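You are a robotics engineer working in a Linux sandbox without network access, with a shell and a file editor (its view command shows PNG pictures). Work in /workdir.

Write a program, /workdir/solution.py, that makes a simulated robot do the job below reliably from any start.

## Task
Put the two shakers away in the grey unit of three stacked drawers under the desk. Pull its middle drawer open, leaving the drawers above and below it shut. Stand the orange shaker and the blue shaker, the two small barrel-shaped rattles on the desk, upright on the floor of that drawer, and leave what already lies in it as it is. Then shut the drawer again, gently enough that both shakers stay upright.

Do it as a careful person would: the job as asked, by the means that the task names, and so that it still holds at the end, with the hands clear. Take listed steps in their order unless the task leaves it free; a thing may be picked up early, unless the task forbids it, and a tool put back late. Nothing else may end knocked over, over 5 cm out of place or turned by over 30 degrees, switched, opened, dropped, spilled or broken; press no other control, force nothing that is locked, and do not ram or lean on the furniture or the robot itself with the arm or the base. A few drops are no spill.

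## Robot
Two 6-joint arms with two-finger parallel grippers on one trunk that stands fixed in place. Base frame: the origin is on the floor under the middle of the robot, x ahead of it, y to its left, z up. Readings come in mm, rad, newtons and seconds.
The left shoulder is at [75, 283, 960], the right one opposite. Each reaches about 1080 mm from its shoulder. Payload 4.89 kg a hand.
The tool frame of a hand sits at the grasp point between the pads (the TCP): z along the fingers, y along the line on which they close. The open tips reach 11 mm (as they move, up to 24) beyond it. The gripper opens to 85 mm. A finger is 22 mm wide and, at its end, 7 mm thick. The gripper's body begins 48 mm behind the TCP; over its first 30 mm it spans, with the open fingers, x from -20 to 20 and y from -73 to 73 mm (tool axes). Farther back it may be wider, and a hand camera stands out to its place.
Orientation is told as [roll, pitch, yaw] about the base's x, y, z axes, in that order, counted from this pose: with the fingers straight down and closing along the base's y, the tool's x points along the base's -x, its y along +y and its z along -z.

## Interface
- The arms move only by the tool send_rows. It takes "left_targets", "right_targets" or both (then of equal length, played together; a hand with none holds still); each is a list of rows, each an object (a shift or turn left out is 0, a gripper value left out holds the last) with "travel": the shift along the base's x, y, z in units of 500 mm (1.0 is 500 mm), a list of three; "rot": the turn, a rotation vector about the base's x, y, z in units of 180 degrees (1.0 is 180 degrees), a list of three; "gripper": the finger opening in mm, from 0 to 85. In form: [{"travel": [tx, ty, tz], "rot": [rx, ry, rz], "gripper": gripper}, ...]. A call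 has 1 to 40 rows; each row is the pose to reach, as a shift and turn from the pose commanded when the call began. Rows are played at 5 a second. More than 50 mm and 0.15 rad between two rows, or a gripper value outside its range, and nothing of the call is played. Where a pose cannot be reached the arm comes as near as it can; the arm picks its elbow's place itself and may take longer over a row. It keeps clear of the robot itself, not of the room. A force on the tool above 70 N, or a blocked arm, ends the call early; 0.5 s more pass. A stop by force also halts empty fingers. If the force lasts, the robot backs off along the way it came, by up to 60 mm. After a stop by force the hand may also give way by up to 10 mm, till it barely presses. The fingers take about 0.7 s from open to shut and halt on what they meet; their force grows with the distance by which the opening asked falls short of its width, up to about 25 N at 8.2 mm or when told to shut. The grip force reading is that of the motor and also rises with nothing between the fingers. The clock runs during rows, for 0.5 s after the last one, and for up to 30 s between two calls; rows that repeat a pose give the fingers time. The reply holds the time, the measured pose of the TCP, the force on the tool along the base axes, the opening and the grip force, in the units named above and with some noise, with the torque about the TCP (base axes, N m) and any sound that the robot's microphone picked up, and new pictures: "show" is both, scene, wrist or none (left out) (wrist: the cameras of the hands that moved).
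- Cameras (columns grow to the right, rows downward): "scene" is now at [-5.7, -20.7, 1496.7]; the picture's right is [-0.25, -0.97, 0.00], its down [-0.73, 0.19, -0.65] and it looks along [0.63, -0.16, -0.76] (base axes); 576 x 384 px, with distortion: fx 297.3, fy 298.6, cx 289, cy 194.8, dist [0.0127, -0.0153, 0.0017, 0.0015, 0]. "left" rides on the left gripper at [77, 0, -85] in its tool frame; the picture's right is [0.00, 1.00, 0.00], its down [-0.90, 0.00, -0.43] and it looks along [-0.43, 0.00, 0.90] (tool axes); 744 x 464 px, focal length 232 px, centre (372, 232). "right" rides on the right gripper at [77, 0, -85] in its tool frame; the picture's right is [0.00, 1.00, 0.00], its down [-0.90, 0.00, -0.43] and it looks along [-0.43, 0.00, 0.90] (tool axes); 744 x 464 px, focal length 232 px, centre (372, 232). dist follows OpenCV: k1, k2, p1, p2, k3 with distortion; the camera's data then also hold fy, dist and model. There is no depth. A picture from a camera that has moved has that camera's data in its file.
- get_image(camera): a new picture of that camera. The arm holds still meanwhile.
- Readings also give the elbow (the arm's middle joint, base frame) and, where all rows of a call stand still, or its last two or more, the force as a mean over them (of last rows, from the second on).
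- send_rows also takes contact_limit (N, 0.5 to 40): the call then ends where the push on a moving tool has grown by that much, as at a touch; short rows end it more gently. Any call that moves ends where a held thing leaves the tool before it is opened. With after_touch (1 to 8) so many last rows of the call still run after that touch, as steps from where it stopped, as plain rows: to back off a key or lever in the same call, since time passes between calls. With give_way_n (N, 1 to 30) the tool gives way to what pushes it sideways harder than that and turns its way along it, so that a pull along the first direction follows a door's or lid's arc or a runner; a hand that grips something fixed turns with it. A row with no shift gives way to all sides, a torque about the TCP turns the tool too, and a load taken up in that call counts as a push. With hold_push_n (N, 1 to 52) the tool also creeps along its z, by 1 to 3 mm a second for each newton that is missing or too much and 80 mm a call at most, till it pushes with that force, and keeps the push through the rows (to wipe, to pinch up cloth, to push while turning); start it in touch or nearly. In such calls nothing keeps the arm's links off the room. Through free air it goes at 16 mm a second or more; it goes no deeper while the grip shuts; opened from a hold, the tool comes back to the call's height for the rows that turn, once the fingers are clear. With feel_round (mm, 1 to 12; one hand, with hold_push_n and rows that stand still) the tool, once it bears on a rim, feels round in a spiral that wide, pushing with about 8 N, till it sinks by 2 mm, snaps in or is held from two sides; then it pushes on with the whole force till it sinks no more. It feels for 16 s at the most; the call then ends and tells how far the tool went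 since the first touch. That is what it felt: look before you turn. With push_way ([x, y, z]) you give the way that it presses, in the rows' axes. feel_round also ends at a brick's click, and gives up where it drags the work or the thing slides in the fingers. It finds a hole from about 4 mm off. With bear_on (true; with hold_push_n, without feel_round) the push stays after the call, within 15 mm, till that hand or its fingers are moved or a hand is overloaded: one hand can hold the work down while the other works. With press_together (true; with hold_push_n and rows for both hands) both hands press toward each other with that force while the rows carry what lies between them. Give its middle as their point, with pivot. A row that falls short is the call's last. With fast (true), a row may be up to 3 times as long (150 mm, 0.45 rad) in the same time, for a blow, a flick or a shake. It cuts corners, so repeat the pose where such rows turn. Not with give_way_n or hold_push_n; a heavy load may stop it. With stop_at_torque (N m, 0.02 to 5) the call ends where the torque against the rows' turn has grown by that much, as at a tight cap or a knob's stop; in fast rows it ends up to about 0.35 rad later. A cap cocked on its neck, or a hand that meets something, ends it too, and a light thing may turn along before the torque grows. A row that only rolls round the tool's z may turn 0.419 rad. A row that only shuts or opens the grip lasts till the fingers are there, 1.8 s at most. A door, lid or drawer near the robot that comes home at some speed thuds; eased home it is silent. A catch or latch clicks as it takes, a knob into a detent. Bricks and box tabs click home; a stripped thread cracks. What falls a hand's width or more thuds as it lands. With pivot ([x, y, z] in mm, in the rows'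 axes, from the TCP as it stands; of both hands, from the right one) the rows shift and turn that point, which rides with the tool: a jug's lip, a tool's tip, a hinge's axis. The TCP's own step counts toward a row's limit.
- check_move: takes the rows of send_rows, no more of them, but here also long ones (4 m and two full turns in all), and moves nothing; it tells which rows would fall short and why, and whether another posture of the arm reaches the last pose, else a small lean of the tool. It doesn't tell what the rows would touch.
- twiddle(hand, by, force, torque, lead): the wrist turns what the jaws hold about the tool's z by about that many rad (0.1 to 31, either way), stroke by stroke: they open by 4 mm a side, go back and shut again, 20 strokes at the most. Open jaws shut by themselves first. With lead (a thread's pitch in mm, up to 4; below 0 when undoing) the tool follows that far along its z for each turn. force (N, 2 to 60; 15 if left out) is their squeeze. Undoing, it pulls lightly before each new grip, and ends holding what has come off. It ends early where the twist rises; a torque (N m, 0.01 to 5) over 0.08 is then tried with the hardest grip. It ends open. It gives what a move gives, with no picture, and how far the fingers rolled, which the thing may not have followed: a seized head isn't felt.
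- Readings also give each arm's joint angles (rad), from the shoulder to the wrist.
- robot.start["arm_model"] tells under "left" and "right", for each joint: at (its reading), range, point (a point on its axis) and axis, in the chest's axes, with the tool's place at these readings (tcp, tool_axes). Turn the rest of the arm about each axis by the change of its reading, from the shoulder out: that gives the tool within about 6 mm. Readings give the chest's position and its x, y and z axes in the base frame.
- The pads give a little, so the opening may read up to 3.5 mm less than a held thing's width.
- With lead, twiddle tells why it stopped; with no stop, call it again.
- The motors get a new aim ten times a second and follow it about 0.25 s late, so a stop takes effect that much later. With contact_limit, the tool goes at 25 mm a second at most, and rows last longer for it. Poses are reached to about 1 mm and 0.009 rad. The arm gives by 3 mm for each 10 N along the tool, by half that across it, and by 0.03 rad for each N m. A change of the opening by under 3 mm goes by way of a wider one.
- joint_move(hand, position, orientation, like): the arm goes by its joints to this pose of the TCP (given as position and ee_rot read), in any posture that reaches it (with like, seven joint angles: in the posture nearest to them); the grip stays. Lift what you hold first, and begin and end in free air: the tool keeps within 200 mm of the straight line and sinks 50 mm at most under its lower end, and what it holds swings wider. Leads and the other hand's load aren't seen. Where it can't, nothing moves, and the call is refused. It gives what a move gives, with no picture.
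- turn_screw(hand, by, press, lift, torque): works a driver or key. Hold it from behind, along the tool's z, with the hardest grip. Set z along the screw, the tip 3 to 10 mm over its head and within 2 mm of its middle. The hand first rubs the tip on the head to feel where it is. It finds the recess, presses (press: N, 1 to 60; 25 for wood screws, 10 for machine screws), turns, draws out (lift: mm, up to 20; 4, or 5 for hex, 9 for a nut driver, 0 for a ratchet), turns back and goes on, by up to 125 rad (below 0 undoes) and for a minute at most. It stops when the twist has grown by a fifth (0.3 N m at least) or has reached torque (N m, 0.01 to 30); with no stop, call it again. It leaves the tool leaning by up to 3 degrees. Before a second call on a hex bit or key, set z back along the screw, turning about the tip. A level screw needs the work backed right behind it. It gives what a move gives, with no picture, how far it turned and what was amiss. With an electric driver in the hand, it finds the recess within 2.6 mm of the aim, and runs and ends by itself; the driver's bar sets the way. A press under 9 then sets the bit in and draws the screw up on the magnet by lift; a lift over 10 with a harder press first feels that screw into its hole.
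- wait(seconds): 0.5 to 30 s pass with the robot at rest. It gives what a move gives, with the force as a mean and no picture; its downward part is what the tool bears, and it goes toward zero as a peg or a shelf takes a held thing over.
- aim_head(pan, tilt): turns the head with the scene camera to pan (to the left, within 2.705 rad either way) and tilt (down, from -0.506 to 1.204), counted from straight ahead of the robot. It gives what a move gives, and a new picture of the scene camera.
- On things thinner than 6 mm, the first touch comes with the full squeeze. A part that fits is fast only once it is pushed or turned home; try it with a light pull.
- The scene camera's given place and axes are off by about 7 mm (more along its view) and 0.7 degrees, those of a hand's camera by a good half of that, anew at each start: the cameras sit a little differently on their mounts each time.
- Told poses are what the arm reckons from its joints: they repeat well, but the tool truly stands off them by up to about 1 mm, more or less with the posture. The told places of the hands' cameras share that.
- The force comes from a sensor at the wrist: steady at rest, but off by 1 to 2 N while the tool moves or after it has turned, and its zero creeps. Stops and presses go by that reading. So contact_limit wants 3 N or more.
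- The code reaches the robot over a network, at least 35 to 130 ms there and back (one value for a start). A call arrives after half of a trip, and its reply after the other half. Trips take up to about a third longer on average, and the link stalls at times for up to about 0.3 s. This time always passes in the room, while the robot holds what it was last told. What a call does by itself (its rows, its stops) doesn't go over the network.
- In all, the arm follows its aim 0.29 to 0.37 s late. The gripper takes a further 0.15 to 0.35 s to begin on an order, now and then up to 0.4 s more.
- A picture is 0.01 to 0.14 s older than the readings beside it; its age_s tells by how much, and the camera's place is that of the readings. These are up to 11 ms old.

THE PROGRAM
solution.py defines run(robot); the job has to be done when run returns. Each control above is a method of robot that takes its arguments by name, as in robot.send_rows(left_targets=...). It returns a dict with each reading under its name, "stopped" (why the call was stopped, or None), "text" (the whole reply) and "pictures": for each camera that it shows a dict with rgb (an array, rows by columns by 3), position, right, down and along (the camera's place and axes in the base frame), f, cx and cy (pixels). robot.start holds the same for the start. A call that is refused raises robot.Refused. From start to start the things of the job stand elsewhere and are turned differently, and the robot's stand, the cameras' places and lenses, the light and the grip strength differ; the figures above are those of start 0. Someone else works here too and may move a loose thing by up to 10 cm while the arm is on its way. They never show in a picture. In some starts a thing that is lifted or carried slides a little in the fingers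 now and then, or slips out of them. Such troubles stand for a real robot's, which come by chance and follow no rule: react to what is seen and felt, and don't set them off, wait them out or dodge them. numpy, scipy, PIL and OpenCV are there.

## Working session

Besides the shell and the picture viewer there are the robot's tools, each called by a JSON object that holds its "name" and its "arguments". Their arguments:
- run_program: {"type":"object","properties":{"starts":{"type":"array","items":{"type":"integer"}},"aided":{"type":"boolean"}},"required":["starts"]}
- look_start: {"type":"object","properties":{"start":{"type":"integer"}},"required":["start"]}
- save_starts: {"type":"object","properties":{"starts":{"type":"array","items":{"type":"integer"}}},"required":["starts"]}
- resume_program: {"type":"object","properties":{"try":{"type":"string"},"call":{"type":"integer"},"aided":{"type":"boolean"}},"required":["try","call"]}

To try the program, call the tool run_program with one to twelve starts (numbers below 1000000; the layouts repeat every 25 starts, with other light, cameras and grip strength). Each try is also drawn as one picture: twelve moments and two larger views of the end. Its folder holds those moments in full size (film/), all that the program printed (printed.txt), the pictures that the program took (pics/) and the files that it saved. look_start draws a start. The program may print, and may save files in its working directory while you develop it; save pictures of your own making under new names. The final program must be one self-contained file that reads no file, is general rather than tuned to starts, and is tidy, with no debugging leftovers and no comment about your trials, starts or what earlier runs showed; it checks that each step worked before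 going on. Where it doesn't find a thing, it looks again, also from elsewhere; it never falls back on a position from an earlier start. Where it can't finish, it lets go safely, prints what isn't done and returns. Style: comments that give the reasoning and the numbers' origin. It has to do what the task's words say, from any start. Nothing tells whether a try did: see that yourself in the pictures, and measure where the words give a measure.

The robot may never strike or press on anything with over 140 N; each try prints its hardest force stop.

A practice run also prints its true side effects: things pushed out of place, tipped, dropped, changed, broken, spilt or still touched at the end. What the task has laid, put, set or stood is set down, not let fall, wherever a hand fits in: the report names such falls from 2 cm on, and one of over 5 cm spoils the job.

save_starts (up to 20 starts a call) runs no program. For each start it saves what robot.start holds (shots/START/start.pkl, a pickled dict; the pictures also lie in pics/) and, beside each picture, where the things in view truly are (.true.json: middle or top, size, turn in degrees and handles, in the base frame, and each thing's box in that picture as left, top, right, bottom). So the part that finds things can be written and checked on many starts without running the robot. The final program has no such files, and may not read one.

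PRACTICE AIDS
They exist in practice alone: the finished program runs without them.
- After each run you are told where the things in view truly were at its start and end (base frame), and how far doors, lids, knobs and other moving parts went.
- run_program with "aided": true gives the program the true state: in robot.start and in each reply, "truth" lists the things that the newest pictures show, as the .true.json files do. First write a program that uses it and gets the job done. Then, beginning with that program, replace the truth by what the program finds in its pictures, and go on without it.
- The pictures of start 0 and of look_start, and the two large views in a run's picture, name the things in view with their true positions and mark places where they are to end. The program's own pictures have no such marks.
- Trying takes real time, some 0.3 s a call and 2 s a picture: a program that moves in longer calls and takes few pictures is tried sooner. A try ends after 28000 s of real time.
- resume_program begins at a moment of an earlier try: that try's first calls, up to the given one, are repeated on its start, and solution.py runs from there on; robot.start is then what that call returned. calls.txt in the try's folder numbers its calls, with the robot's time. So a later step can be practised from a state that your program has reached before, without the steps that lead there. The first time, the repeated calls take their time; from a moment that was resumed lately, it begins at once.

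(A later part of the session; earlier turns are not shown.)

```bash
cd /workdir/dev; cat src/f_plan.py src/g_job.py dbg.py
```

```text
# ---------------------------------------------------------------- choosing poses

BAR_OPENING = 34.0      # 11 mm of play on each side of the bar, and the tips still miss the front
BAR_DEPTH = 6.0         # the bar lies this far beyond the TCP: mid-pad when the fingers are shut
GRIP_RISE = 10.0        # above a shaker's middle: its cap then stays 13 mm from the palm
HOVER = 100.0           # from here the tips clear a shaker's cap, and it is in mid-picture
LOW_RISE = 20.0         # a carried shaker's foot clears a pen, and has not far to fall
HIGH_RISE = 120.0       # its foot passes 30 mm over the other's cap
RELEASE_OPENING = 66.0  # 12 mm of play on each side of a shaker that has been set down


def rest_joints(hand):
    """High beside its own shoulder, out of the other arm's way and the head camera's view."""
    side = HANDS[hand]
    return joints_for(hand, np.array([430.0, 470.0 * side, 1080.0]), turned(UP, 0.3 * side) @ FINGERS_DOWN)


def viewpoint(driver, points, eyes, hands):
    """(number of the eye, hand, joints) that best shows the points to a hand camera, or None.

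    Earlier eyes are preferred. The fingers fill the picture's bottom and leave the part from
    45 degrees above its middle to 9 below, so that part is aimed at the points."""
    best = None
    rolls = np.radians(np.arange(0, 360, 15))
    for rank, eye in enumerate(eyes):
        along = unit(points.mean(0) - eye)
        right = turned(along, rolls) @ unit(np.cross(along, UP + 0.2 * driver.room.inward))
        camera = np.stack([right, np.cross(along, right), along + 0 * right], -1)
        camera = camera @ turned([1, 0, 0], np.radians(-17))
        x, y, z = np.moveaxis((points - eye) @ camera, -1, 0)
        missed = ((np.abs(x) > 1.5 * z) | (y < -0.95 * z) | (y > 0.14 * z)).mean(1)
        axes = camera @ CAMERA_AXES.T
        for hand in hands:
            other = other_hand(hand)
            q = joints_for(hand, eye - axes @ CAMERA_AT, axes)
            ease = driver.ease(hand, q, other_q=rest_joints(other))
            travel = np.abs(q - driver.joints(hand)).max(1) + np.abs(rest_joints(other) - driver.joints(other)).max()
            cost = np.where(ease > 0.8, 0.3 * rank + 6 * missed - np.minimum(ease, 2.0) + 0.2 * travel, np.inf)
            i = np.argmin(cost)
            if cost[i] < (best[0] if best else np.inf):
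                best = (cost[i], (rank, hand, q[i]))


def bar_grip(driver, hands=tuple(HANDS)):
    """The best way to hold the shut drawer's bar: (hand, position, axes, length of the pull).

    The fingers close across the bar, slanting down because the shoulders are far above it.
    Tilt and swing are searched, since the hand must fit under the desk at the start of the
    pull and clear the robot's own column at its end."""
    room = driver.room
    tilt, swing, flip, offset = (a.ravel()[:, None] for a in np.meshgrid(
        np.radians(np.arange(32, 66, 4)), np.radians(np.arange(-30, 31, 10)), [1, -1], [-30, 0, 30]))
    ahead = np.sin(tilt) * room.inward - np.cos(tilt) * UP
    axes = tool_axes(ahead * np.cos(swing) + room.leftward * np.sin(swing),
                     flip * (np.cos(tilt) * room.inward + np.sin(tilt) * UP))
    grips = room.to_base([0, 0, BAR_HEIGHTS[1]]) + offset * room.leftward - BAR_DEPTH * axes[..., 2]
    best = (0.0, None)
    for hand in hands:
        def ease_at(shift):
            return driver.ease(hand, joints_for(hand, grips + shift, axes), BAR_OPENING,
                               other_q=rest_joints(other_hand(hand)))
        ease = np.minimum(ease_at(0), ease_at(-80 * axes[..., 2]))
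        # The runners end at 405 mm. The longer the pull, the more floor is open to the hand.
        for pull in (80, 160, 230, 300, 330, 360, 385):
            ease = np.minimum(ease, ease_at(-pull * room.inward))
            leaving = np.minimum(ease, ease_at(-pull * room.inward - 45 * axes[..., 2]))
            merit = np.minimum(leaving, 1.2) + (pull - 385) / 200 - 0.2 * np.abs(swing[:, 0]) - np.abs(offset[:, 0]) / 600
            i = np.argmax(np.where(leaving > 0.3, merit, -9))
            if pull >= 300 and leaving[i] > 0.3 and (best[1] is None or merit[i] > best[0]):
                best = (merit[i], (hand, grips[i], axes[i], float(pull)))
    if best[1] is None:
        raise Failed("neither arm can pull the drawer far enough")
    note('bar grip', best[0], best[1][0], room.to_unit(best[1][1]), best[1][2][:, 2] @ room.axes, best[1][3])
    return best[1]


def through(corners, spacing=12.0):
    """Points along a polyline, their distances from its start, and those of the corners."""
    corners = np.array(corners)
    along = np.r_[0, np.cumsum(np.linalg.norm(np.diff(corners, axis=0), axis=1) + 1e-6)]
    marks = np.unique(np.r_[np.linspace(0, along[-1], 2 + int(along[-1] / spacing)), along])
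    return np.stack([np.interp(marks, along, c) for c in corners.T], 1), marks, along


def carry_path(room, start, end, turn, lane, rise):
    """Poses from start (position, axes) up by rise, across and down to the position end.

    The hand turns about the vertical only, so what it holds stays upright. A shaker that slips
    must land where it can be taken again: it goes along the desk in a lane (a value of u) well
    behind the edge, and leaves the desk straight above the drawer."""
    a, b = room.to_unit(start[0]), room.to_unit(end)
    height = max(a[2], b[2]) + rise
    corners = [a, [a[0], a[1], height]]
    if a[0] > DESK_EDGE > b[0]:
        door = np.clip(a[1], *np.clip([b[1] - 40, b[1] + 40], -90, 90))
        if lane is not None:
            corners += [[lane, a[1], height], [lane, door, height]]
        elif a[0] > 70:
            corners += [[70, door, height]]
        corners += [[min(a[0], 20), door, height], [max(b[0], -130), door, height]]
        # Past the desk's edge it sinks at once, and goes the rest of the way over the drawer.
        corners += [[b[0], b[1], b[2] + 190], b]
    else:
        corners += [[b[0], b[1], height], b]
    points, marks, along = through(corners)
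    done = np.interp(marks, [along[1], along[-2]], [0, 1])
    return room.to_base(points), turned(UP, done * turn) @ start[1]


def set_downs(driver, hand, name, axes, offset, spots, other_q=None):
    """(cost, position, turn) for standing a held shaker on one of the spots, best first.

    axes is the tool's frame while the shaker is upright, offset the TCP's place from the
    shaker's middle; spots holds (cost, middle of the standing shaker)."""
    turns = np.radians(np.arange(-180, 180, 15))
    spin = turned(UP, turns)
    positions = np.array([spot for _, spot in spots])[:, None] + spin @ offset
    ease = np.full(positions.shape[:2], 1.3)
    for rise in (0, 100, 200):
        live = np.nonzero(ease > 0.4)
        q = joints_for(hand, positions[live] + rise * UP, (spin @ axes)[live[1]])
        ease[live] = np.minimum(ease[live], driver.ease(hand, q, RELEASE_OPENING, name, other_q))
    cost = np.array([cost for cost, _ in spots])[:, None] - ease
    return sorted(((cost[i, j], positions[i, j], turns[j]) for i, j in zip(*np.nonzero(ease > 0.4))),
                  key=lambda choice: choice[0])


def best_carry(driver, hand, name, start, choices, other_q=None, tries=25):
    """(cost, path) of the best of the set-downs to which the whole way is clear, or None."""
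    room = driver.room
    ranked = [(cost + 0.1 * abs(whole), position, whole) for cost, position, turn in choices
              for whole in (turn, turn - np.copysign(2 * np.pi, turn))]
    # (extra cost, lane, rise): low and direct, low round the other shaker, or else over it.
    ways = [(0.0, None, LOW_RISE), (0.1, 130, LOW_RISE), (0.1, 50, LOW_RISE), (0.15, 210, LOW_RISE),
            (0.3, 10, LOW_RISE), (1.5, None, HIGH_RISE)]
    others = np.array([s.centre for n, s in room.shakers.items() if n != name]).reshape(-1, 1, 3)
    best = None
    for cost, position, turn in sorted(ranked, key=lambda choice: choice[0]):
        if tries <= 0 or (best and cost > best[0]):
            break
        for extra, lane, rise in ways:
            if best and cost + extra > best[0]:
                break
            path = carry_path(room, start, position, turn, lane, rise)
            apart = np.abs(path[0] - GRIP_RISE * UP - others)
            if ((np.hypot(apart[..., 0], apart[..., 1]) < 2 * SHAKER_RADIUS + 15)
                    & (apart[..., 2] < SHAKER_HEIGHT + 15)).any():
                continue
            q = joints_for(hand, *path)
            if np.abs(np.diff(q, axis=0)).max() > 1.0 or joint_ease(q).min() < 0.3:
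                tries -= 0.03
                continue
            tries -= 0.5
            ease = driver.ease(hand, q[::2], 2 * SHAKER_RADIUS, name, other_q).min()
            total = cost + extra + max(0.0, 1.0 - ease)
            if ease > 0.35 and (best is None or total < best[0]):
                best = (total, path)
    return best


def standing_grips(driver, name, hands):
    """(cost, hand, position, axes) for taking a standing shaker, best first.

    The fingers always close level, so that the pads keep it upright. The hand comes from
    straight above where it can, and slants only as far as the reach demands."""
    position = driver.room.shakers[name].centre + GRIP_RISE * UP
    pitch, yaw = (a.ravel() for a in np.meshgrid(np.radians([0, 12, 24, 32, 40, 48, 56, 66, -12, -24, -32, -40]),
                                                 np.radians(np.arange(0, 360, 15))))
    axes = turned(UP, yaw) @ turned([0, 1, 0], pitch) @ FINGERS_DOWN
    choices = []
    for hand in hands:
        stops = np.stack([position + 0 * axes[..., 2], position - HOVER / 2 * axes[..., 2],
                          position - HOVER * axes[..., 2], position + LOW_RISE * UP + 0 * axes[..., 2]])
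        q = joints_for(hand, stops, axes)
        ease = driver.ease(hand, q, 85.0, name, rest_joints(other_hand(hand))).min(0)
        ease[np.ptp(q[..., 5], axis=0) > 1] = -1
        cost = 1.5 * np.abs(pitch) - np.minimum(ease, 1.3) + 0.1 * np.abs(q[2, :, 5])
        # Fingers that close along the desk's edge keep off the things behind the shaker.
        cost += 0.3 * np.abs(axes[..., 1] @ driver.room.inward)
        choices += [(cost[i], hand, position, axes[i], pitch[i]) for i in np.flatnonzero(ease > 0.4)]
    return sorted(choices, key=lambda choice: choice[0])


def plan_transfer(driver, name, spots, hands=tuple(HANDS)):
    """The best (hand, path) for taking a standing shaker to one of the spots, or None."""
    best, known, tried = None, {}, {}
    least = min(cost for cost, _ in spots) - 1.3
    for cost, hand, position, axes, pitch in standing_grips(driver, name, hands):
        if best and cost + least > best[0]:
            break
        tried[hand, pitch] = tried.get((hand, pitch), 0) + 1
        if tried[hand, pitch] > 3:
            continue
        other_q = rest_joints(other_hand(hand))
        # Grips of one slant differ by a turn about the vertical, so they share their set-downs.
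        if (hand, pitch) not in known:
            known[hand, pitch] = axes, set_downs(driver, hand, name, axes, GRIP_RISE * UP, spots, other_q)
        first, choices = known[hand, pitch]
        ahead = Rotation.from_matrix(axes @ first.T).as_rotvec()[2]
        choices = [(c, p, (turn - ahead + np.pi) % (2 * np.pi) - np.pi) for c, p, turn in choices]
        carry = best_carry(driver, hand, name, (position, axes), choices, other_q, tries=8)
        if carry and (best is None or cost + carry[0] < best[0]):
            best = (cost + carry[0], (hand, carry[1]))
            info = (hand, np.degrees(pitch), round(cost, 2), round(carry[0], 2), driver.room.to_unit(carry[1][0][-1]))
    if best: note('transfer', name, *info)


# ---------------------------------------------------------------- the job

SHAKERS = ("orange", "blue")
# Shares of a shaker's outline. Other things on the desk reach 0.45; in the drawer the pale
# floor shines on a shaker's flanks, but there is less to mistake for one.
SEEN = {DESK_TOP: 0.55, DRAWER_FLOOR: 0.36}
BAR_SEEN = 0.35         # anything but the bars scores below 0.25


class Job:
    """The steps of the task, each with its checks."""

    def __init__(self, robot):
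        self.driver, self.room = Driver(robot), None
        self.bar = None         # (hand, position when shut, axes) of the grip on the bar
        self.spots = []         # (cost, middle of a standing shaker) on the drawer's floor

    # ------------------------------------------------------------ looking

    def make_way(self, hand):
        """Only one arm works at a time."""
        self.driver.travel(other_hand(hand), rest_joints(other_hand(hand)))

    def hand_views(self, points, eyes, hands=tuple(HANDS)):
        """Views of the points from one of the eyes after another (both in the unit's frame)."""
        eyes = list(eyes)
        while choice := viewpoint(self.driver, self.room.to_base(points), self.room.to_base(np.reshape(eyes, (-1, 3))), hands):
            rank, hand, q = choice
            note('eye', eyes[rank], hand)
            del eyes[rank]
            self.make_way(hand)
            self.driver.travel(hand, q)
            yield self.driver.picture(hand)

    def head_views(self, directions):
        """The head's views in these directions (pan, tilt), with both arms drawn back."""
        for hand in HANDS:
            if self.room:
                self.driver.travel(hand, rest_joints(hand))
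            else:
                # The hands start well above the desk, and this only takes them up and back.
                self.driver.follow(hand, tool_pose(hand, joint_line(self.driver.joints(hand), rest_joints(hand))))
        for pan, tilt in directions:
            yield View(self.driver.call("aim_head", pan=float(pan), tilt=float(tilt))["pictures"]["scene"])

    def locate_unit(self):
        """Find the three bars with the head, good to some 40 mm, then with a hand, to some 5."""
        for view in chain([View(self.driver.now["pictures"]["scene"])],
                          self.head_views([(0, 0.9), (0.5, 0.9), (-0.5, 0.9), (0, 1.15), (0, 0.65)])):
            score, pose = find_unit(view, np.array([700.0, 0.0]), 600, np.radians(np.arange(-88, 89, 4)))
            note('unit', score, pose)
            if score > BAR_SEEN:
                break
        else:
            raise Failed("the head camera does not show the drawer unit")
        room = self.room = self.driver.room = Room(*pose)
        eyes = [(-330, 0, 600), (-330, 100, 640), (-330, -100, 640), (-280, 0, 540), (-280, 150, 560)]
        for view in self.hand_views(lattice([0], [-130, 130], BAR_HEIGHTS), eyes):
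            score, pose = find_unit(view, room.origin, 90, room.yaw + np.radians(np.arange(-10, 11, 2)))
            note('unit', score, pose)
            if score > BAR_SEEN + 0.1:
                room.place(*pose)
                return
        raise Failed("the hand cameras do not show the unit's bars")
< truncated lines 275-307 >
...s, eyes), 4):
            contrast, v = find_floor(view, room)
            note('floor', contrast, v)
            if contrast < 0.04:
                continue
            room.place(*room.to_base([0, v, 0])[:2], room.yaw)
            for name in SHAKERS:
                if name not in room.shakers:
                    self.look_for(view, name, low, high, DRAWER_FLOOR)
            self.spots = self.spots or self.free_spots(floor_spots(view, room))
            if all(self.stowed(name) for name in SHAKERS) or (self.spots and all(name in room.shakers for name in due)):
                return
        if not self.spots:
            raise Failed("no free floor shows in the drawer")

    def free_spots(self, rows):
        """The roomiest places that a hand coming from above can get to, past the desk's edge."""
        rows = rows[(rows[:, 0] < DESK_EDGE - 55) & (rows[:, 2] > SHAKER_RADIUS + 12)]
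        centres = self.room.to_base(np.c_[rows[:, :2], np.full(len(rows), DRAWER_FLOOR + SHAKER_HEIGHT / 2)])
        play = rows[:, 2] - SHAKER_RADIUS
        for shaker in self.room.shakers.values():
            play = np.minimum(play, np.linalg.norm(centres - shaker.centre, axis=1) - 2 * SHAKER_RADIUS - 20)
        return [(-min(play[i], 40) / 25, centres[i]) for i in np.argsort(-play)[:70] if play[i] > 12]

    def survey_desk(self, names):
        """Look over the desk, from several places if need be, till these shakers are seen."""
        room = self.room
        low, high = self.area(DESK_TOP)
        for name in names:
            room.shakers.pop(name, None)

        def part(left, right):
            v = (left + right) / 2
            return self.hand_views(lattice([0, 150, 300], np.linspace(right, left, 4), [DESK_TOP + 45]),
                                   [(-40, v, 1130), (-120, v, 1130), (-40, v + 120, 1130), (-120, v + 150, 1130)])

        x, y, z = room.to_base([100, 0, DESK_TOP]) - self.driver.robot.start["pictures"]["scene"]["position"]
        for view in chain(islice(part(350, -350), 1), islice(part(0, -400), 1), islice(part(500, 0), 1),
                          self.head_views([(np.arctan2(y, x), np.arctan2(-z, np.hypot(x, y)))])):
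            for name in names:
                if name not in room.shakers:
                    self.look_for(view, name, low, high, DESK_TOP)
            if all(name in room.shakers for name in names):
                return

    def stowed(self, name):
        shaker = self.room.shakers.get(name)
        return bool(shaker) and shaker.level == DRAWER_FLOOR and shaker.stands

    # ------------------------------------------------------------ the drawer

    def bar_pose(self):
        hand, shut, axes = self.bar
        return hand, shut - self.room.pulled * self.room.inward, axes

    def face_bar(self):
        """Bring the hand before the bar. With the drawer out, the robot's column leaves less room."""
        hand, position, axes = self.bar_pose()
        self.make_way(hand)
        self.driver.travel(hand, joints_for(hand, position - self.standoff() * axes[:, 2], axes), BAR_OPENING)

    def standoff(self):
        return np.interp(self.room.pulled, [0, 300], [80, 45])

    def bar_offset(self):
        """How far the bar stands inward of its expected place, as the hand before it sees it."""
        hand, u = self.bar[0], -self.room.pulled
        eyes = [(u - 120, 0, 600), (u - 60, 80, 620), (u - 60, -80, 620)]
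        for view in chain([self.driver.picture(hand)], self.hand_views(lattice([u], [-90, 90], BAR_HEIGHTS[1:2]), eyes)):
            score, offset = find_bar(view, self.room, 25)
            note('bar', score, offset)
            if score > BAR_SEEN + 0.1:
                return offset
        raise Failed("the middle drawer's bar is not where it should be")

    def take_bar(self, first):
        """Close the fingers on the bar. Only at first is the unit's own place still in doubt."""
        driver, room = self.driver, self.room
        for _ in range(3):
            self.face_bar()
            offset = self.bar_offset()
            if first:
                room.place(*room.to_base([offset, 0, 0])[:2], room.yaw)
                self.bar = (self.bar[0], self.bar[1] + offset * room.inward, self.bar[2])
            elif abs(offset) > 4:
                room.pulled -= offset
            self.face_bar()
            hand, position, axes = self.bar_pose()
            if not driver.move_to(hand, position, axes, step=15, contact_limit=8):
                driver.set_opening(hand, 0)
                if self.holds(hand, 2 * BAR_RADIUS):
                    return hand
            self.leave_bar()
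        raise Failed("the fingers do not get hold of the bar")

    def leave_bar(self):
        hand = self.bar[0]
        self.driver.set_opening(hand, BAR_OPENING)
        self.driver.move_by(hand, -self.standoff() * self.bar[2][:, 2], step=20)

    def holds(self, hand, width):
        # The pads give, so the opening reads up to 3.5 mm less than the width.
        return -5 < self.driver.opening(hand) - width < 4

    def open_drawer(self):
        driver, room = self.driver, self.room
        *self.bar, pull = bar_grip(driver)
        for _ in range(3):
            hand = self.take_bar(first=room.pulled == 0)
            shut = self.bar[1]
            # Slowly out of the catch; after that the hand gives way to follow the runners.
            if room.pulled > 20 or not driver.move_to(hand, shut - 20 * room.inward, step=5):
                driver.move_to(hand, shut - pull * room.inward, step=20, give_way_n=5)
            position, axes = driver.pose(hand)
            room.pulled = max(0.0, (shut - position) @ room.inward)
            held = self.holds(hand, 2 * BAR_RADIUS)
            note('pulled', room.to_unit(position) - room.to_unit(shut), driver.force(hand))
            if held and room.pulled > 200:
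                # The way that the hand went tells the unit's direction better than a picture.
                room.place(*room.origin[:2], np.arctan2(*(shut - position)[1::-1]))
                self.bar = (hand, np.r_[shut[:2], position[2]], axes)
            self.leave_bar()
            if held and room.pulled > pull - 25:
                return
        raise Failed("the middle drawer does not come out far enough")

    def shut_drawer(self):
        driver, room = self.driver, self.room
        for _ in range(3):
            hand = self.take_bar(first=False)
            shut = self.bar[1]
            # 80 mm a second, reached gradually, is far from tipping a shaker (3.5 m/s2); the last
            # 25 mm, where the catch takes, go at 15 mm a second and end at the first firm touch.
            if room.pulled < 30 or not driver.move_to(hand, shut - 25 * room.inward, step=16, give_way_n=5):
                driver.move_to(hand, shut + 10 * room.inward, step=3, contact_limit=10)
            room.pulled = max(0.0, (shut - driver.pose(hand)[0]) @ room.inward)
            note('shut', room.pulled)
            self.leave_bar()
            if room.pulled < 2 and self.bar_offset() > -4:
                room.pulled = 0.0
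                return
        raise Failed("the middle drawer does not shut")

    # ------------------------------------------------------------ the shakers

    def plan(self, name):
        if self.room.shakers[name].stands:
            return plan_transfer(self.driver, name, self.spots)
        return None

    def pick_up(self, name, move):
        """Grip the shaker, looking again at each stage of the way in. Returns (hand, path) or None."""
        driver, room = self.driver, self.room
        for _ in range(4):
            hand, (positions, frames) = move
            planned, axes, shift = room.shakers[name], frames[0], np.zeros(3)
            self.make_way(hand)
            driver.travel(hand, joints_for(hand, positions[0] - HOVER * axes[:, 2], axes))
            for back in (HOVER, HOVER / 2, 0):
                touched = back < HOVER and driver.move_to(hand, positions[0] + shift - back * axes[:, 2], axes,
                                                          step=15, contact_limit=6)
                view = driver.picture(hand)
                seen = self.look_again(view, name)
                for other in set(room.shakers) - {name} if back == HOVER else ():
                    if room.shakers[other].level == planned.level:
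                        self.look_again(view, other)
                shift = room.shakers[name].centre - planned.centre
                note('near', back, shift, touched)
                if touched or not seen or np.linalg.norm(shift) > 10 or abs(room.shakers[name].axis @ planned.axis) < 0.99:
                    break
            else:
                driver.move_to(hand, positions[0] + shift, axes, step=10)
                driver.set_opening(hand, 0)
                if self.holds(hand, 2 * SHAKER_RADIUS):
                    return hand, (positions + np.outer(np.linspace(1, 0, len(positions)) ** 4, shift), frames)
                driver.set_opening(hand, 85)
            driver.move_by(hand, (back - HOVER) * axes[:, 2], step=20)
            move = seen and self.plan(name)
            if not move:
                break
        return None

    def carry(self, name, hand, path):
        """Take the held shaker along the path and stand it at its end, or wherever is safe."""
        driver, room = self.driver, self.room
        positions, frames = path
        u, height = room.to_unit(positions)[:, 0], positions[:, 2]
        # The grip is checked at the last place where the shaker could still be stood on the desk.
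        check = max(np.flatnonzero((u >= min(45, u[0] - 1)) & (height > DESK_TOP)), default=0)
        # It may have slid down unseen, so the last 55 mm are left to the sense of touch.
        last = np.flatnonzero(height >= min(height[-1] + 55, height.max() - 1))[-1]
        for a, b in ((0, check), (check, last)):
            stopped = a < b and driver.follow(hand, (positions[a:b + 1], frames[a:b + 1]), step=30)
            if not self.holds(hand, 2 * SHAKER_RADIUS):
                note('LOST', stopped, room.to_unit(driver.pose(hand)[0]))
                del room.shakers[name]
                return self.let_go(hand, 85)
            if stopped:
                here = np.argmin(np.linalg.norm(positions - driver.pose(hand)[0], axis=1))
                back = np.argmax(height > height[0] + LOW_RISE - 1)
                if here > back:
                    driver.follow(hand, (positions[back:here + 1][::-1], frames[back:here + 1][::-1]), step=20)
                return self.set_down(name, hand, height[0])
            if b == check:
                score, slide = find_slide(driver.picture(hand), name, driver.pose(hand)[0])
                note('slide', score, slide)
                if (slide > 12 or score < 0.3) and self.regrips > 0:
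                    self.regrips -= 1
                    return self.set_down(name, hand, height[0])
        return self.set_down(name, hand, height[-1])

    def set_down(self, name, hand, height):
        """Lower the hand till the shaker stands, which is due at this height, and let go."""
        driver = self.driver
        for _ in range(4):
            before = driver.pose(hand)[0]
            touched = driver.move_to(hand, np.r_[before[:2], height - 8], step=5, contact_limit=4)
            position = driver.pose(hand)[0]
            note('down', position[2] - height, bool(touched))
            # An early touch may be the sensor's noise: it counts if the next try gets no further.
            if not touched or position[2] < height + 4 or before[2] - position[2] < 3:
                break
        self.room.shakers[name] = Shaker(np.r_[position[:2], height - GRIP_RISE])
        self.let_go(hand, RELEASE_OPENING)

    def let_go(self, hand, opening):
        """Open the fingers, and rise till they are clear of a standing shaker."""
        self.driver.set_opening(hand, opening)
        self.driver.move_by(hand, 60 * UP, step=15)
        if self.driver.pose(hand)[0][2] < UNIT_TOP:
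            self.driver.move_by(hand, 90 * UP)

    def stow_shakers(self):
        """Look, move one shaker and look again, till both stand in the drawer or nothing helps."""
        room, self.regrips = self.room, 3
        for _ in range(10):
            for name in [name for name, shaker in room.shakers.items() if shaker.level == DESK_TOP]:
                del room.shakers[name]
            self.survey_drawer()
            outside = [name for name in SHAKERS if name not in room.shakers]
            if outside:
                self.survey_desk(outside)
            for name in SHAKERS:
                move = name in room.shakers and not self.stowed(name) and self.plan(name)
                if move:
                    break
            else:
                return
            move = self.pick_up(name, move)
            if move:
                self.carry(name, *move)


def run(robot):
    job = Job(robot)
    job.locate_unit()
    job.open_drawer()
    job.stow_shakers()
    left = [name for name in SHAKERS if not job.stowed(name)]
    job.shut_drawer()
    for hand in HANDS:
        job.driver.travel(hand, rest_joints(hand))
    print("Not done:" if left else "Done.", *left)


# ======== development logging (not part of the final program)
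import pickle as _pickle, time as _time, traceback as _tb
class _Spy:
    def __init__(s, robot):
        s._r = robot; s.start = robot.start; s.Refused = robot.Refused; s.log = []; s.n = 0
        s.log.append(('start', {}, s._slim(robot.start)))
    def _slim(s, rep):
        return {k: v for k, v in rep.items() if k != 'pictures'}
    def __getattr__(s, name):
        def f(**kw):
            rep = getattr(s._r, name)(**kw); s.n += 1
            s.log.append((name, kw, s._slim(rep)))
            h = 'left' if 'left_targets' in kw else 'right' if 'right_targets' in kw else None
            with open('trace.txt', 'a') as o:
                if h:
                    print(s.n, name, h, len(kw[h + '_targets']), {k: v for k, v in kw.items() if 'targets' not in k}, 't', rep['t'], rep[h + '_position'], 'F', rep[h + '_contact_force'], 'w', rep[h + '_width'], 'g', rep[h + '_grasp_force'], 'STOP ' + str(rep['stopped']) if rep['stopped'] else '', {k: v for k, v in rep.items() if 'sound' in k}, file=o)
                else: print(s.n, name, kw, file=o)
                tr = [(t['centre'], t.get('tilt')) for t in rep.get('truth', []) or [] if t['name'] == 'shaker']
                if tr and rep.get('pictures'): print('      truth', tr, file=o)
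            return rep
        return f
def note(*a):
    with open('trace.txt', 'a') as o: print('   #', *a, file=o)
_run = run
def run(robot):
    np.set_printoptions(precision=2, suppress=True, linewidth=200)
    spy = _Spy(robot); t0 = _time.process_time()
    try: _run(spy)
    except Exception: print(_tb.format_exc())
    finally:
        _pickle.dump(spy.log, open('log.pkl', 'wb')); note('cpu', _time.process_time() - t0)
```

```bash
cd /workdir/dev; sed -n 60,105p src/g_job.py; cat build.sh; cat lib.py; ls ../runs | tail -5; sh build.sh dbg.py; python3 -c "import ast;ast.parse(open('../solution.py').read())"
```

```text
            score, pose = find_unit(view, room.origin, 90, room.yaw + np.radians(np.arange(-10, 11, 2)))
            note('unit', score, pose)
            if score > BAR_SEEN + 0.1:
                room.place(*pose)
                return
        raise Failed("the hand cameras do not show the unit's bars")

    def look_for(self, view, name, low, high, level):
        """Note the shaker's place if the view shows it between these corners."""
        score, shaker = find_shaker(view, name, self.room, low, high, level)
        if score > SEEN[level]:
            self.room.shakers[name] = shaker
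        return score > SEEN[level]

    def look_again(self, view, name):
        """The same around its last place, as far as someone may have moved it."""
        shaker = self.room.shakers[name]
        place = self.room.to_unit(shaker.centre)[:2]
        low, high = self.area(shaker.level)
        return self.look_for(view, name, np.maximum(place - 130, low), np.minimum(place + 130, high), shaker.level)

    def area(self, level):
        """The corners (u, v) between which a shaker can be on the desk or in the drawer."""
        if level == DESK_TOP:
            return np.array([DESK_EDGE - 20, DESK_END - 20]), np.array([400.0, 520.0])
        front, _, half = DRAWER_INSIDE
        return np.array([front - self.room.pulled + 10, 10 - half]), np.array([FRONT + 40, half - 5])

    def survey_drawer(self):
        """See which shakers are in the open drawer, and where its floor is free."""
        room = self.room
        low, high = self.area(DRAWER_FLOOR)
        due = [name for name in SHAKERS if name in room.shakers and room.shakers[name].level == DRAWER_FLOOR]
        for name in due:
            del room.shakers[name]
        u, self.spots = low[0] + 130, []
        eyes = [(u, 0, 660), (u - 50, 0, 660), (u, 70, 660), (u, -70, 660), (u, 0, 760), (u + 60, 0, 700)]
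        points = lattice(np.linspace(low[0], -30, 4), [low[1], 0, high[1]], [DRAWER_FLOOR])
        for view in islice(self.hand_views(points, eyes), 4):
            contrast, v = find_floor(view, room)
            note('floor', contrast, v)
            if contrast < 0.04:
                continue
            room.place(*room.to_base([0, v, 0])[:2], room.yaw)
            for name in SHAKERS:
                if name not in room.shakers:
cd /workdir/dev; cat src/*.py "$@" > ../solution.py; python3 -m py_compile ../solution.py && wc -l ../solution.py
import os,sys,time
from util import *
from runlog import *
from sheet import sheet
_src=''.join(open(f'/workdir/dev/src/{f}').read() for f in sorted(os.listdir('/workdir/dev/src')) if f.endswith('.py'))
def note(*a):
    if a!=(None,): print('   #',*a)
exec(compile(_src,'SRC','exec'))
np.set_printoptions(precision=2,suppress=True,linewidth=200)
def pose_of(st,h):
    return np.array(st[h+'_position'],float),Rotation.from_euler('xyz',st[h+'_ee_rot']).as_matrix()@FINGERS_DOWN
006_start20
006_start23
006_start3
006_start5
006_start9
1275 ../solution.py
```

{"name": "run_program", "arguments": {"starts": [0,1], "aided": true}}

```text
start 0: the program ran to its end; ended at 179 s after 65 calls; force stops 0; side effects: none; picture: runs/007_start0/film.png
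truly, at the start (base frame, mm): middle drawer unit drawer middle [918.0, 197.0, 349.0], slid to 0.0 (shut 0.0, open 405.0); shaker middle [764.0, 100.0, 795.0], turned 78.0 degrees; shaker middle [1018.0, 66.0, 795.0], turned -26.0 degrees; drive middle [833.0, 465.0, 808.0], turned -45.0 degrees; drive middle [863.0, 495.0, 808.0], turned -45.0 degrees; copy button middle [752.0, 557.0, 805.0], slid to -0.0 (shut 0.0, open 2.0); marker middle [855.0, 358.0, 757.0], turned -41.0 degrees; pen middle [710.0, 504.0, 754.0], turned -48.0 degrees; drive middle [892.0, 525.0, 808.0], turned -45.0 degrees; charger switch middle [934.0, 349.0, 780.0], turned to -12.0 degrees (shut -12.0, open 12.0); drive rack middle [863.0, 495.0, 765.0], turned -45.0 degrees; dock switch middle [696.0, 611.0, 806.0], turned to -12.0 degrees (shut -12.0, open 12.0); drive dock middle [744.0, 603.0, 777.0], turned -45.0 degrees; battery charger middle [978.0, 355.0, 765.0], turned -45.0 degrees; battery middle [1009.0, 278.0, 757.0], turned -37.0 degrees; battery middle [1026.0, 247.0, 757.0], turned -59.0 degrees
truly, at the end (base frame, mm): middle drawer unit drawer middle [918.0, 197.0, 349.0], slid to 0.0 (shut 0.0, open 405.0); shaker middle [908.0, 298.0, 357.0], turned 49.0 degrees; dock switch middle [696.0, 611.0, 806.0], turned to -12.0 degrees (shut -12.0, open 12.0); pen middle [710.0, 504.0, 754.0], turned -48.0 degrees
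truly, parts that move: middle drawer unit drawer slides from 0 (shut) to 405 (open) mm: 0 at the start, 0 to 386.6 on the way, 0 at the end; copy button slides from 0 (shut) to 2 (open) mm: -0 at the start, -0 to -0 on the way, -0 at the end; charger switch turns from -12 (shut) to 12 (open) degrees: -12 at the start, -12 to -12 on the way, -12 at the end; dock switch turns from -12 (shut) to 12 (open) degrees: -12 at the start, -12 to -12 on the way, -12 at the end; top drawer unit drawer slides from 0 (shut) to 405 (open) mm: 0 at the start, 0 to 0 on the way, 0 at the end; bottom drawer unit drawer slides from 0 (shut) to 405 (open) mm: 0 at the start, 0 to 0 on the way, 0 at the end; second spring contact slides from 0 (shut) to 4 (open) mm: -0 at the start, -0 to -0 on the way, -0 at the end
Done.

start 1: the program ran to its end; ended at 165 s after 64 calls; force stops 0; side effects: shaker orange was dropped, not set down; shaker was let fall 5 cm into its place; picture: runs/007_start1/film.png
truly, at the start (base frame, mm): middle drawer unit drawer middle [847.0, 268.0, 349.0], slid to 0.0 (shut 0.0, open 405.0); shaker middle [691.0, 350.0, 795.0], turned -80.0 degrees; shaker middle [805.0, 177.0, 795.0], turned 157.0 degrees; marker middle [784.0, 429.0, 757.0], turned -41.0 degrees; drive middle [762.0, 536.0, 808.0], turned -45.0 degrees; pen middle [639.0, 575.0, 754.0], turned -48.0 degrees; charger switch middle [863.0, 420.0, 780.0], turned to -12.0 degrees (shut -12.0, open 12.0); copy button middle [681.0, 627.0, 805.0], slid to -0.0 (shut 0.0, open 2.0); drive middle [792.0, 566.0, 808.0], turned -45.0 degrees
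truly, at the end (base frame, mm): middle drawer unit drawer middle [847.0, 268.0, 349.0], slid to 0.0 (shut 0.0, open 405.0); shaker middle [835.0, 189.0, 357.0], turned 122.0 degrees; shaker middle [873.0, 356.0, 357.0], turned 159.0 degrees; dock switch middle [625.0, 682.0, 806.0], turned to -12.0 degrees (shut -12.0, open 12.0); pen middle [639.0, 575.0, 754.0], turned -48.0 degrees; copy button middle [681.0, 627.0, 805.0], slid to -0.0 (shut 0.0, open 2.0); microphone switch middle [442.0, 846.0, 866.0], turned to -12.0 degrees (shut -12.0, open 12.0); drive middle [762.0, 536.0, 808.0], turned -45.0 degrees; drive dock middle [673.0, 674.0, 777.0], turned -45.0 degrees
truly, parts that move: middle drawer unit drawer slides from 0 (shut) to 405 (open) mm: 0 at the start, 0 to 385.5 on the way, 0 at the end; charger switch turns from -12 (shut) to 12 (open) degrees: -12 at the start, -12 to -12 on the way, -12 at the end; copy button slides from 0 (shut) to 2 (open) mm: -0 at the start, -0 to -0 on the way, -0 at the end; top drawer unit drawer slides from 0 (shut) to 405 (open) mm: 0 at the start, 0 to 0 on the way, 0 at the end; bottom drawer unit drawer slides from 0 (shut) to 405 (open) mm: 0 at the start, 0 to 0 on the way, 0 at the end; dock switch turns from -12 (shut) to 12 (open) degrees: -12 at the start, -12 to -12 on the way, -12 at the end; microphone switch turns from -12 (shut) to 12 (open) degrees: -12 at the start, -12 to -12 on the way, -12 at the end; first spring contact slides from 0 (shut) to 4 (open) mm: -0 at the start, -0 to -0 on the way, -0 at the end
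Done.
```

```bash
cd /workdir; cut -c1-230 runs/007_start1/trace.txt
```

```text
   # unit 0.7334571 [677.38 116.33   0.77]
   # eye (-330, 0, 600) left
1 send_rows right 13 {} t 4.3 [429.8, -470.0, 1079.6] F [0.2, 0.8, -0.3] w 85.3 g 0.2  {}
2 send_rows left 18 {} t 8.7 [522.5, -33.9, 593.1] F [-3.9, -5.2, 2.3] w 85.3 g 0.0  {}
3 get_image {'camera': 'left'}
      truth [([691.0, 350.0, 795.0], 0), ([805.0, 177.0, 795.0], 0)]
   # unit 0.78469265 [691.38 111.41   0.77]
   # bar grip 0.7908247752585762 right [ -3.8   -1.04 372.53] [ 0.63  0.17 -0.75] 385.0
4 send_rows left 25 {} t 16.4 [430.0, 470.0, 1079.6] F [-0.9, -1.0, 0.2] w 85.3 g 0.0  {}
5 send_rows right 30 {} t 23.5 [662.1, 62.7, 433.2] F [0.6, 1.9, -0.7] w 34.5 g 0.1  {}
6 get_image {'camera': 'right'}
      truth [([691.0, 350.0, 795.0], 0), ([805.0, 177.0, 795.0], 0)]
   # bar 0.79676044 4.944704727399094
7 send_rows right 3 {} t 24.9 [666.7, 65.8, 432.8] F [0.8, 1.0, -0.2] w 34.5 g 0.0  {}
8 send_rows right 8 {'contact_limit': 8} t 28.9 [693.0, 111.1, 372.9] F [-0.3, 0.2, -0.6] w 34.5 g 0.1  {}
9 send_rows right 1 {} t 30.2 [693.0, 111.1, 372.9] F [-0.4, -0.5, 0.1] w 11.6 g 24.7  {}
10 send_rows right 6 {} t 32.1 [679.9, 98.1, 372.9] F [4.5, 1.4, 0.7] w 11.6 g 24.2  {}
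11 send_rows right 21 {'give_way_n': 5} t 37.0 [420.4, -161.1, 373.3] F [3.1, 0.4, -3.3] w 11.6 g 24.9  {}
   # pulled [-385.39   -5.75    0.77] [ 3.1  0.4 -3.3]
12 send_rows right 1 {} t 38.7 [420.4, -161.1, 373.3] F [0.0, -0.6, 0.5] w 34.5 g 0.1  {}
13 send_rows right 5 {} t 40.4 [405.8, -187.0, 408.7] F [0.4, -1.0, 0.1] w 34.5 g 0.1  {}
   # eye (np.float64(-175.38713987092183), 0, 660) right
14 send_rows right 18 {} t 46.0 [617.1, -51.6, 565.0] F [-0.7, -1.2, -0.8] w 84.7 g 0.1  {}
15 get_image {'camera': 'right'}
      truth [([691.0, 350.0, 795.0], 0), ([805.0, 177.0, 795.0], 0)]
   # floor 0.055796035 0.0
   # fit orange (0.19, [-32.0, -54.0, 357.0]) (0.31, [-13.0, -87.0, 333.0])
   # fit blue (0.04, [52.0, 42.0, 357.0]) (0.05, [26.0, 11.0, 333.0])
   # eye (-40, 0.0, 1130) right
16 send_rows right 25 {} t 53.7 [739.6, 159.0, 1078.0] F [-0.4, -4.5, 4.0] w 84.7 g 0.1  {}
17 get_image {'camera': 'right'}
      truth [([691.0, 350.0, 795.0], 0), ([805.0, 177.0, 795.0], 0)]
   # fit orange (0.84, [162.0, 168.0, 795.0]) (0.5, [183.0, 182.0, 771.0])
   # fit blue (0.86, [119.0, -35.0, 795.0]) (0.47, [404.0, 283.0, 771.0])
   # transfer orange left 0.0 -1.23 -2.37 [-251.39  -52.    367.  ]
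18 send_rows right 22 {} t 61.3 [429.5, -469.5, 1079.6] F [-0.8, -0.8, 0.6] w 84.7 g 0.2  {}
19 send_rows left 11 {} t 64.4 [690.4, 349.1, 904.4] F [-3.5, -1.5, 1.6] w 85.3 g 0.0  {}
20 get_image {'camera': 'left'}
      truth [([691.0, 350.0, 795.0], 0), ([805.0, 177.0, 795.0], 0)]
   # fit orange (0.66, [160.0, 167.0, 795.0]) (0.26, [224.0, 175.0, 771.0])
   # fit blue (0.89, [120.0, -34.0, 795.0]) (0.26, [116.0, -22.0, 771.0])
   # near 100.0 [-0.95 -3.01  0.  ] False
21 send_rows left 6 {'contact_limit': 6} t 67.5 [690.3, 345.8, 855.6] F [0.6, -0.2, 0.0] w 85.3 g 0.0  {}
22 get_image {'camera': 'left'}
      truth [([691.0, 350.0, 795.0], 0), ([805.0, 177.0, 795.0], 0)]
   # fit orange (0.81, [161.0, 169.0, 795.0]) (0.33, [186.0, 170.0, 771.0])
   # near 50.0 [-1.59 -0.18  0.  ] None
23 send_rows left 6 {'contact_limit': 6} t 70.5 [688.6, 348.8, 804.9] F [-0.2, -0.6, 0.1] w 85.3 g 0.1  {}
24 get_image {'camera': 'left'}
      truth [([691.0, 350.0, 795.0], 0), ([805.0, 177.0, 795.0], 0)]
   # fit orange (0.87, [161.0, 168.0, 795.0]) (0.33, [227.0, 181.0, 771.0])
   # near 0 [-0.32 -0.95  0.  ] None
25 send_rows left 3 {} t 72.1 [689.6, 348.1, 804.9] F [-1.0, 0.0, 0.0] w 85.3 g 0.1  {}
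26 send_rows left 1 {} t 74.2 [690.7, 347.8, 804.9] F [-0.5, -0.5, -0.2] w 42.0 g 24.9  {}
27 send_rows left 13 {} t 77.5 [738.2, 141.4, 824.9] F [4.4, 1.1, -2.4] w 42.0 g 24.4  {}
28 get_image {'camera': 'left'}
      truth [([741.0, 140.0, 815.0], 0), ([805.0, 177.0, 795.0], 0)]
   # slide 0.8465860769531626 -0.5
29 send_rows left 23 {} t 82.3 [553.2, -100.3, 508.8] F [10.2, 3.9, -5.9] w 0.0 g 18.0 STOP stopped in row 21 (left hand): the held thing left the tool; the commanded pose is now the measured one {}
   # LOST stopped in row 21 (left hand): the held thing left the tool; the commanded pose is now the measured one [-252.35  -51.91  508.8 ]
30 send_rows left 1 {} t 84.2 [553.9, -100.1, 509.2] F [11.5, 3.4, -5.8] w 85.3 g 0.0  {}
31 send_rows left 7 {} t 86.3 [554.0, -100.0, 569.6] F [11.2, 3.9, -5.9] w 85.3 g 0.0  {}
32 send_rows left 5 {} t 88.0 [553.6, -99.9, 659.9] F [11.1, 4.0, -5.4] w 85.3 g 0.0  {}
   # eye (np.float64(-175.38713987092183), 0, 660) left
33 send_rows left 5 {} t 89.8 [528.8, -53.1, 562.8] F [10.5, 3.5, -5.2] w 85.3 g 0.0  {}
34 get_image {'camera': 'left'}
      truth [([563.0, -84.0, 357.0], 0), ([805.0, 177.0, 795.0], 0)]
   # floor 0.12138886 0.0
   # fit orange (0.43, [-231.0, -46.0, 357.0]) (0.27, [-259.0, -79.0, 333.0])
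   # fit blue (0.05, [-239.0, 74.0, 357.0]) (0.05, [-229.0, 95.0, 333.0])
   # eye (-40, 0.0, 1130) left
35 send_rows left 15 {} t 93.9 [660.1, 81.1, 1015.2] F [10.5, 2.3, -4.0] w 85.3 g 0.1  {}
36 get_image {'camera': 'left'}
      truth [([563.0, -84.0, 357.0], 0), ([805.0, 177.0, 795.0], 0)]
   # fit blue (0.78, [125.0, -32.0, 795.0]) (0.29, [188.0, -37.0, 771.0])
   # transfer blue right -24.000000000000004 -0.64 -2.9 [-91.39  44.   367.  ]
37 send_rows left 25 {} t 101.4 [430.2, 469.5, 1080.5] F [2.4, 0.2, -0.9] w 85.3 g 0.0  {}
38 send_rows right 23 {} t 106.8 [777.4, 152.0, 896.4] F [-0.1, -3.9, 4.3] w 84.7 g 0.1  {}
39 get_image {'camera': 'right'}
      truth [([563.0, -84.0, 357.0], 0), ([805.0, 177.0, 795.0], 0)]
   # fit blue (0.81, [118.0, -34.0, 795.0]) (0.26, [173.0, -56.0, 771.0])
   # near 100.0 [-3.29 -5.98  0.  ] False
40 send_rows right 6 {'contact_limit': 6} t 109.8 [788.3, 159.5, 850.2] F [-0.2, -0.2, -0.4] w 84.7 g 0.1  {}
41 get_image {'camera': 'right'}
      truth [([563.0, -84.0, 357.0], 0), ([805.0, 177.0, 795.0], 0)]
   # fit blue (0.81, [119.0, -34.0, 795.0]) (0.24, [106.0, -37.0, 771.0])
   # near 50.0 [-3.29 -5.69  0.  ] None
42 send_rows right 6 {'contact_limit': 6} t 112.8 [803.1, 174.5, 805.2] F [-0.7, -0.5, 0.5] w 84.7 g 0.0  {}
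43 get_image {'camera': 'right'}
      truth [([563.0, -84.0, 357.0], 0), ([805.0, 177.0, 795.0], 0)]
   # fit blue (0.63, [119.0, -35.0, 795.0]) (0.21, [117.0, -60.0, 771.0])
   # near 0 [-2.76 -5.73  0.  ] None
44 send_rows right 3 {} t 114.4 [803.2, 174.6, 805.4] F [-1.0, -0.4, -0.3] w 84.7 g 0.1  {}
45 send_rows right 1 {} t 116.5 [803.9, 174.8, 805.7] F [-0.8, -0.5, -0.3] w 41.5 g 24.8  {}
46 send_rows right 6 {} t 118.4 [726.0, 150.2, 824.6] F [-0.4, 0.1, -0.1] w 41.5 g 25.1  {}
47 get_image {'camera': 'right'}
      truth [([563.0, -84.0, 357.0], 0), ([727.0, 152.0, 814.0], 1)]
   # slide 0.6594808716385916 1.5
48 send_rows right 21 {} t 123.4 [599.2, 80.8, 425.7] F [-0.5, -0.3, -0.4] w 41.5 g 23.7  {}
49 send_rows right 16 {'contact_limit': 4} t 127.0 [599.1, 81.4, 368.3] F [0.1, 0.7, 0.5] w 41.5 g 23.4 STOP stopped in row 15 (right hand): the force on the tool changed by as much as was asked; the commanded pose now lies on the
   # down 1.300000000000182 True
50 send_rows right 1 {} t 128.3 [599.1, 81.4, 368.4] F [-0.2, 0.3, -0.1] w 66.4 g 0.0  {}
51 send_rows right 7 {} t 130.4 [599.1, 81.3, 428.5] F [-0.4, -0.5, -0.3] w 66.4 g 0.0  {}
52 send_rows right 5 {} t 132.1 [598.7, 80.9, 518.8] F [-0.4, 0.0, -0.9] w 66.4 g 0.0  {}
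   # eye (np.float64(-175.38713987092183), 0, 660) right
53 send_rows right 16 {} t 136.1 [618.2, -51.2, 563.2] F [-0.6, 4.2, -5.4] w 85.3 g 0.1  {}
54 get_image {'camera': 'right'}
      truth [([563.0, -84.0, 357.0], 0), ([600.0, 83.0, 357.0], 0)]
   # floor 0.049543917 0.0
   # fit orange (0.41, [-235.0, -45.0, 357.0]) (0.3, [13.0, -59.0, 333.0])
   # fit blue (0.56, [-91.0, 45.0, 357.0]) (0.26, [-95.0, 41.0, 333.0])
55 send_rows right 19 {} t 142.3 [406.3, -186.6, 408.2] F [-0.1, 3.7, -3.7] w 33.6 g 0.1  {}
56 get_image {'camera': 'right'}
      truth [([563.0, -84.0, 357.0], 0), ([600.0, 83.0, 357.0], 0)]
   # bar 0.8862758 1.9513198941089294
57 send_rows right 6 {'contact_limit': 8} t 145.0 [419.7, -161.3, 373.6] F [0.3, -0.3, -0.1] w 33.6 g 0.0  {}
58 send_rows right 1 {} t 146.3 [419.8, -161.2, 373.8] F [0.2, 0.6, 1.0] w 11.6 g 25.1  {}
59 send_rows right 25 {'give_way_n': 5} t 152.0 [674.5, 93.6, 373.3] F [-2.7, -1.4, 4.1] w 11.6 g 24.7  {}
60 send_rows right 14 {'contact_limit': 10} t 154.9 [692.5, 111.5, 373.1] F [-0.2, 0.6, 0.0] w 11.6 g 24.7 STOP stopped in row 12 (right hand): the force on the tool changed by as much as was asked; the commanded pose now lies on 
   # shut 0.26895792702556587
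61 send_rows right 1 {} t 156.2 [692.5, 111.3, 372.3] F [0.0, 0.6, -0.1] w 34.5 g 0.1  {}
62 send_rows right 6 {} t 158.1 [667.7, 65.3, 433.7] F [0.5, 0.7, 0.2] w 34.5 g 0.0  {}
63 get_image {'camera': 'right'}
      truth [([835.0, 189.0, 357.0], 0), ([873.0, 356.0, 357.0], 0)]
   # bar 0.8687953 2.4847515692016375
64 send_rows right 29 {} t 164.9 [429.4, -469.3, 1080.1] F [-0.5, 0.1, 0.1] w 85.3 g 0.1  {}
   # cpu 14.893132235
```

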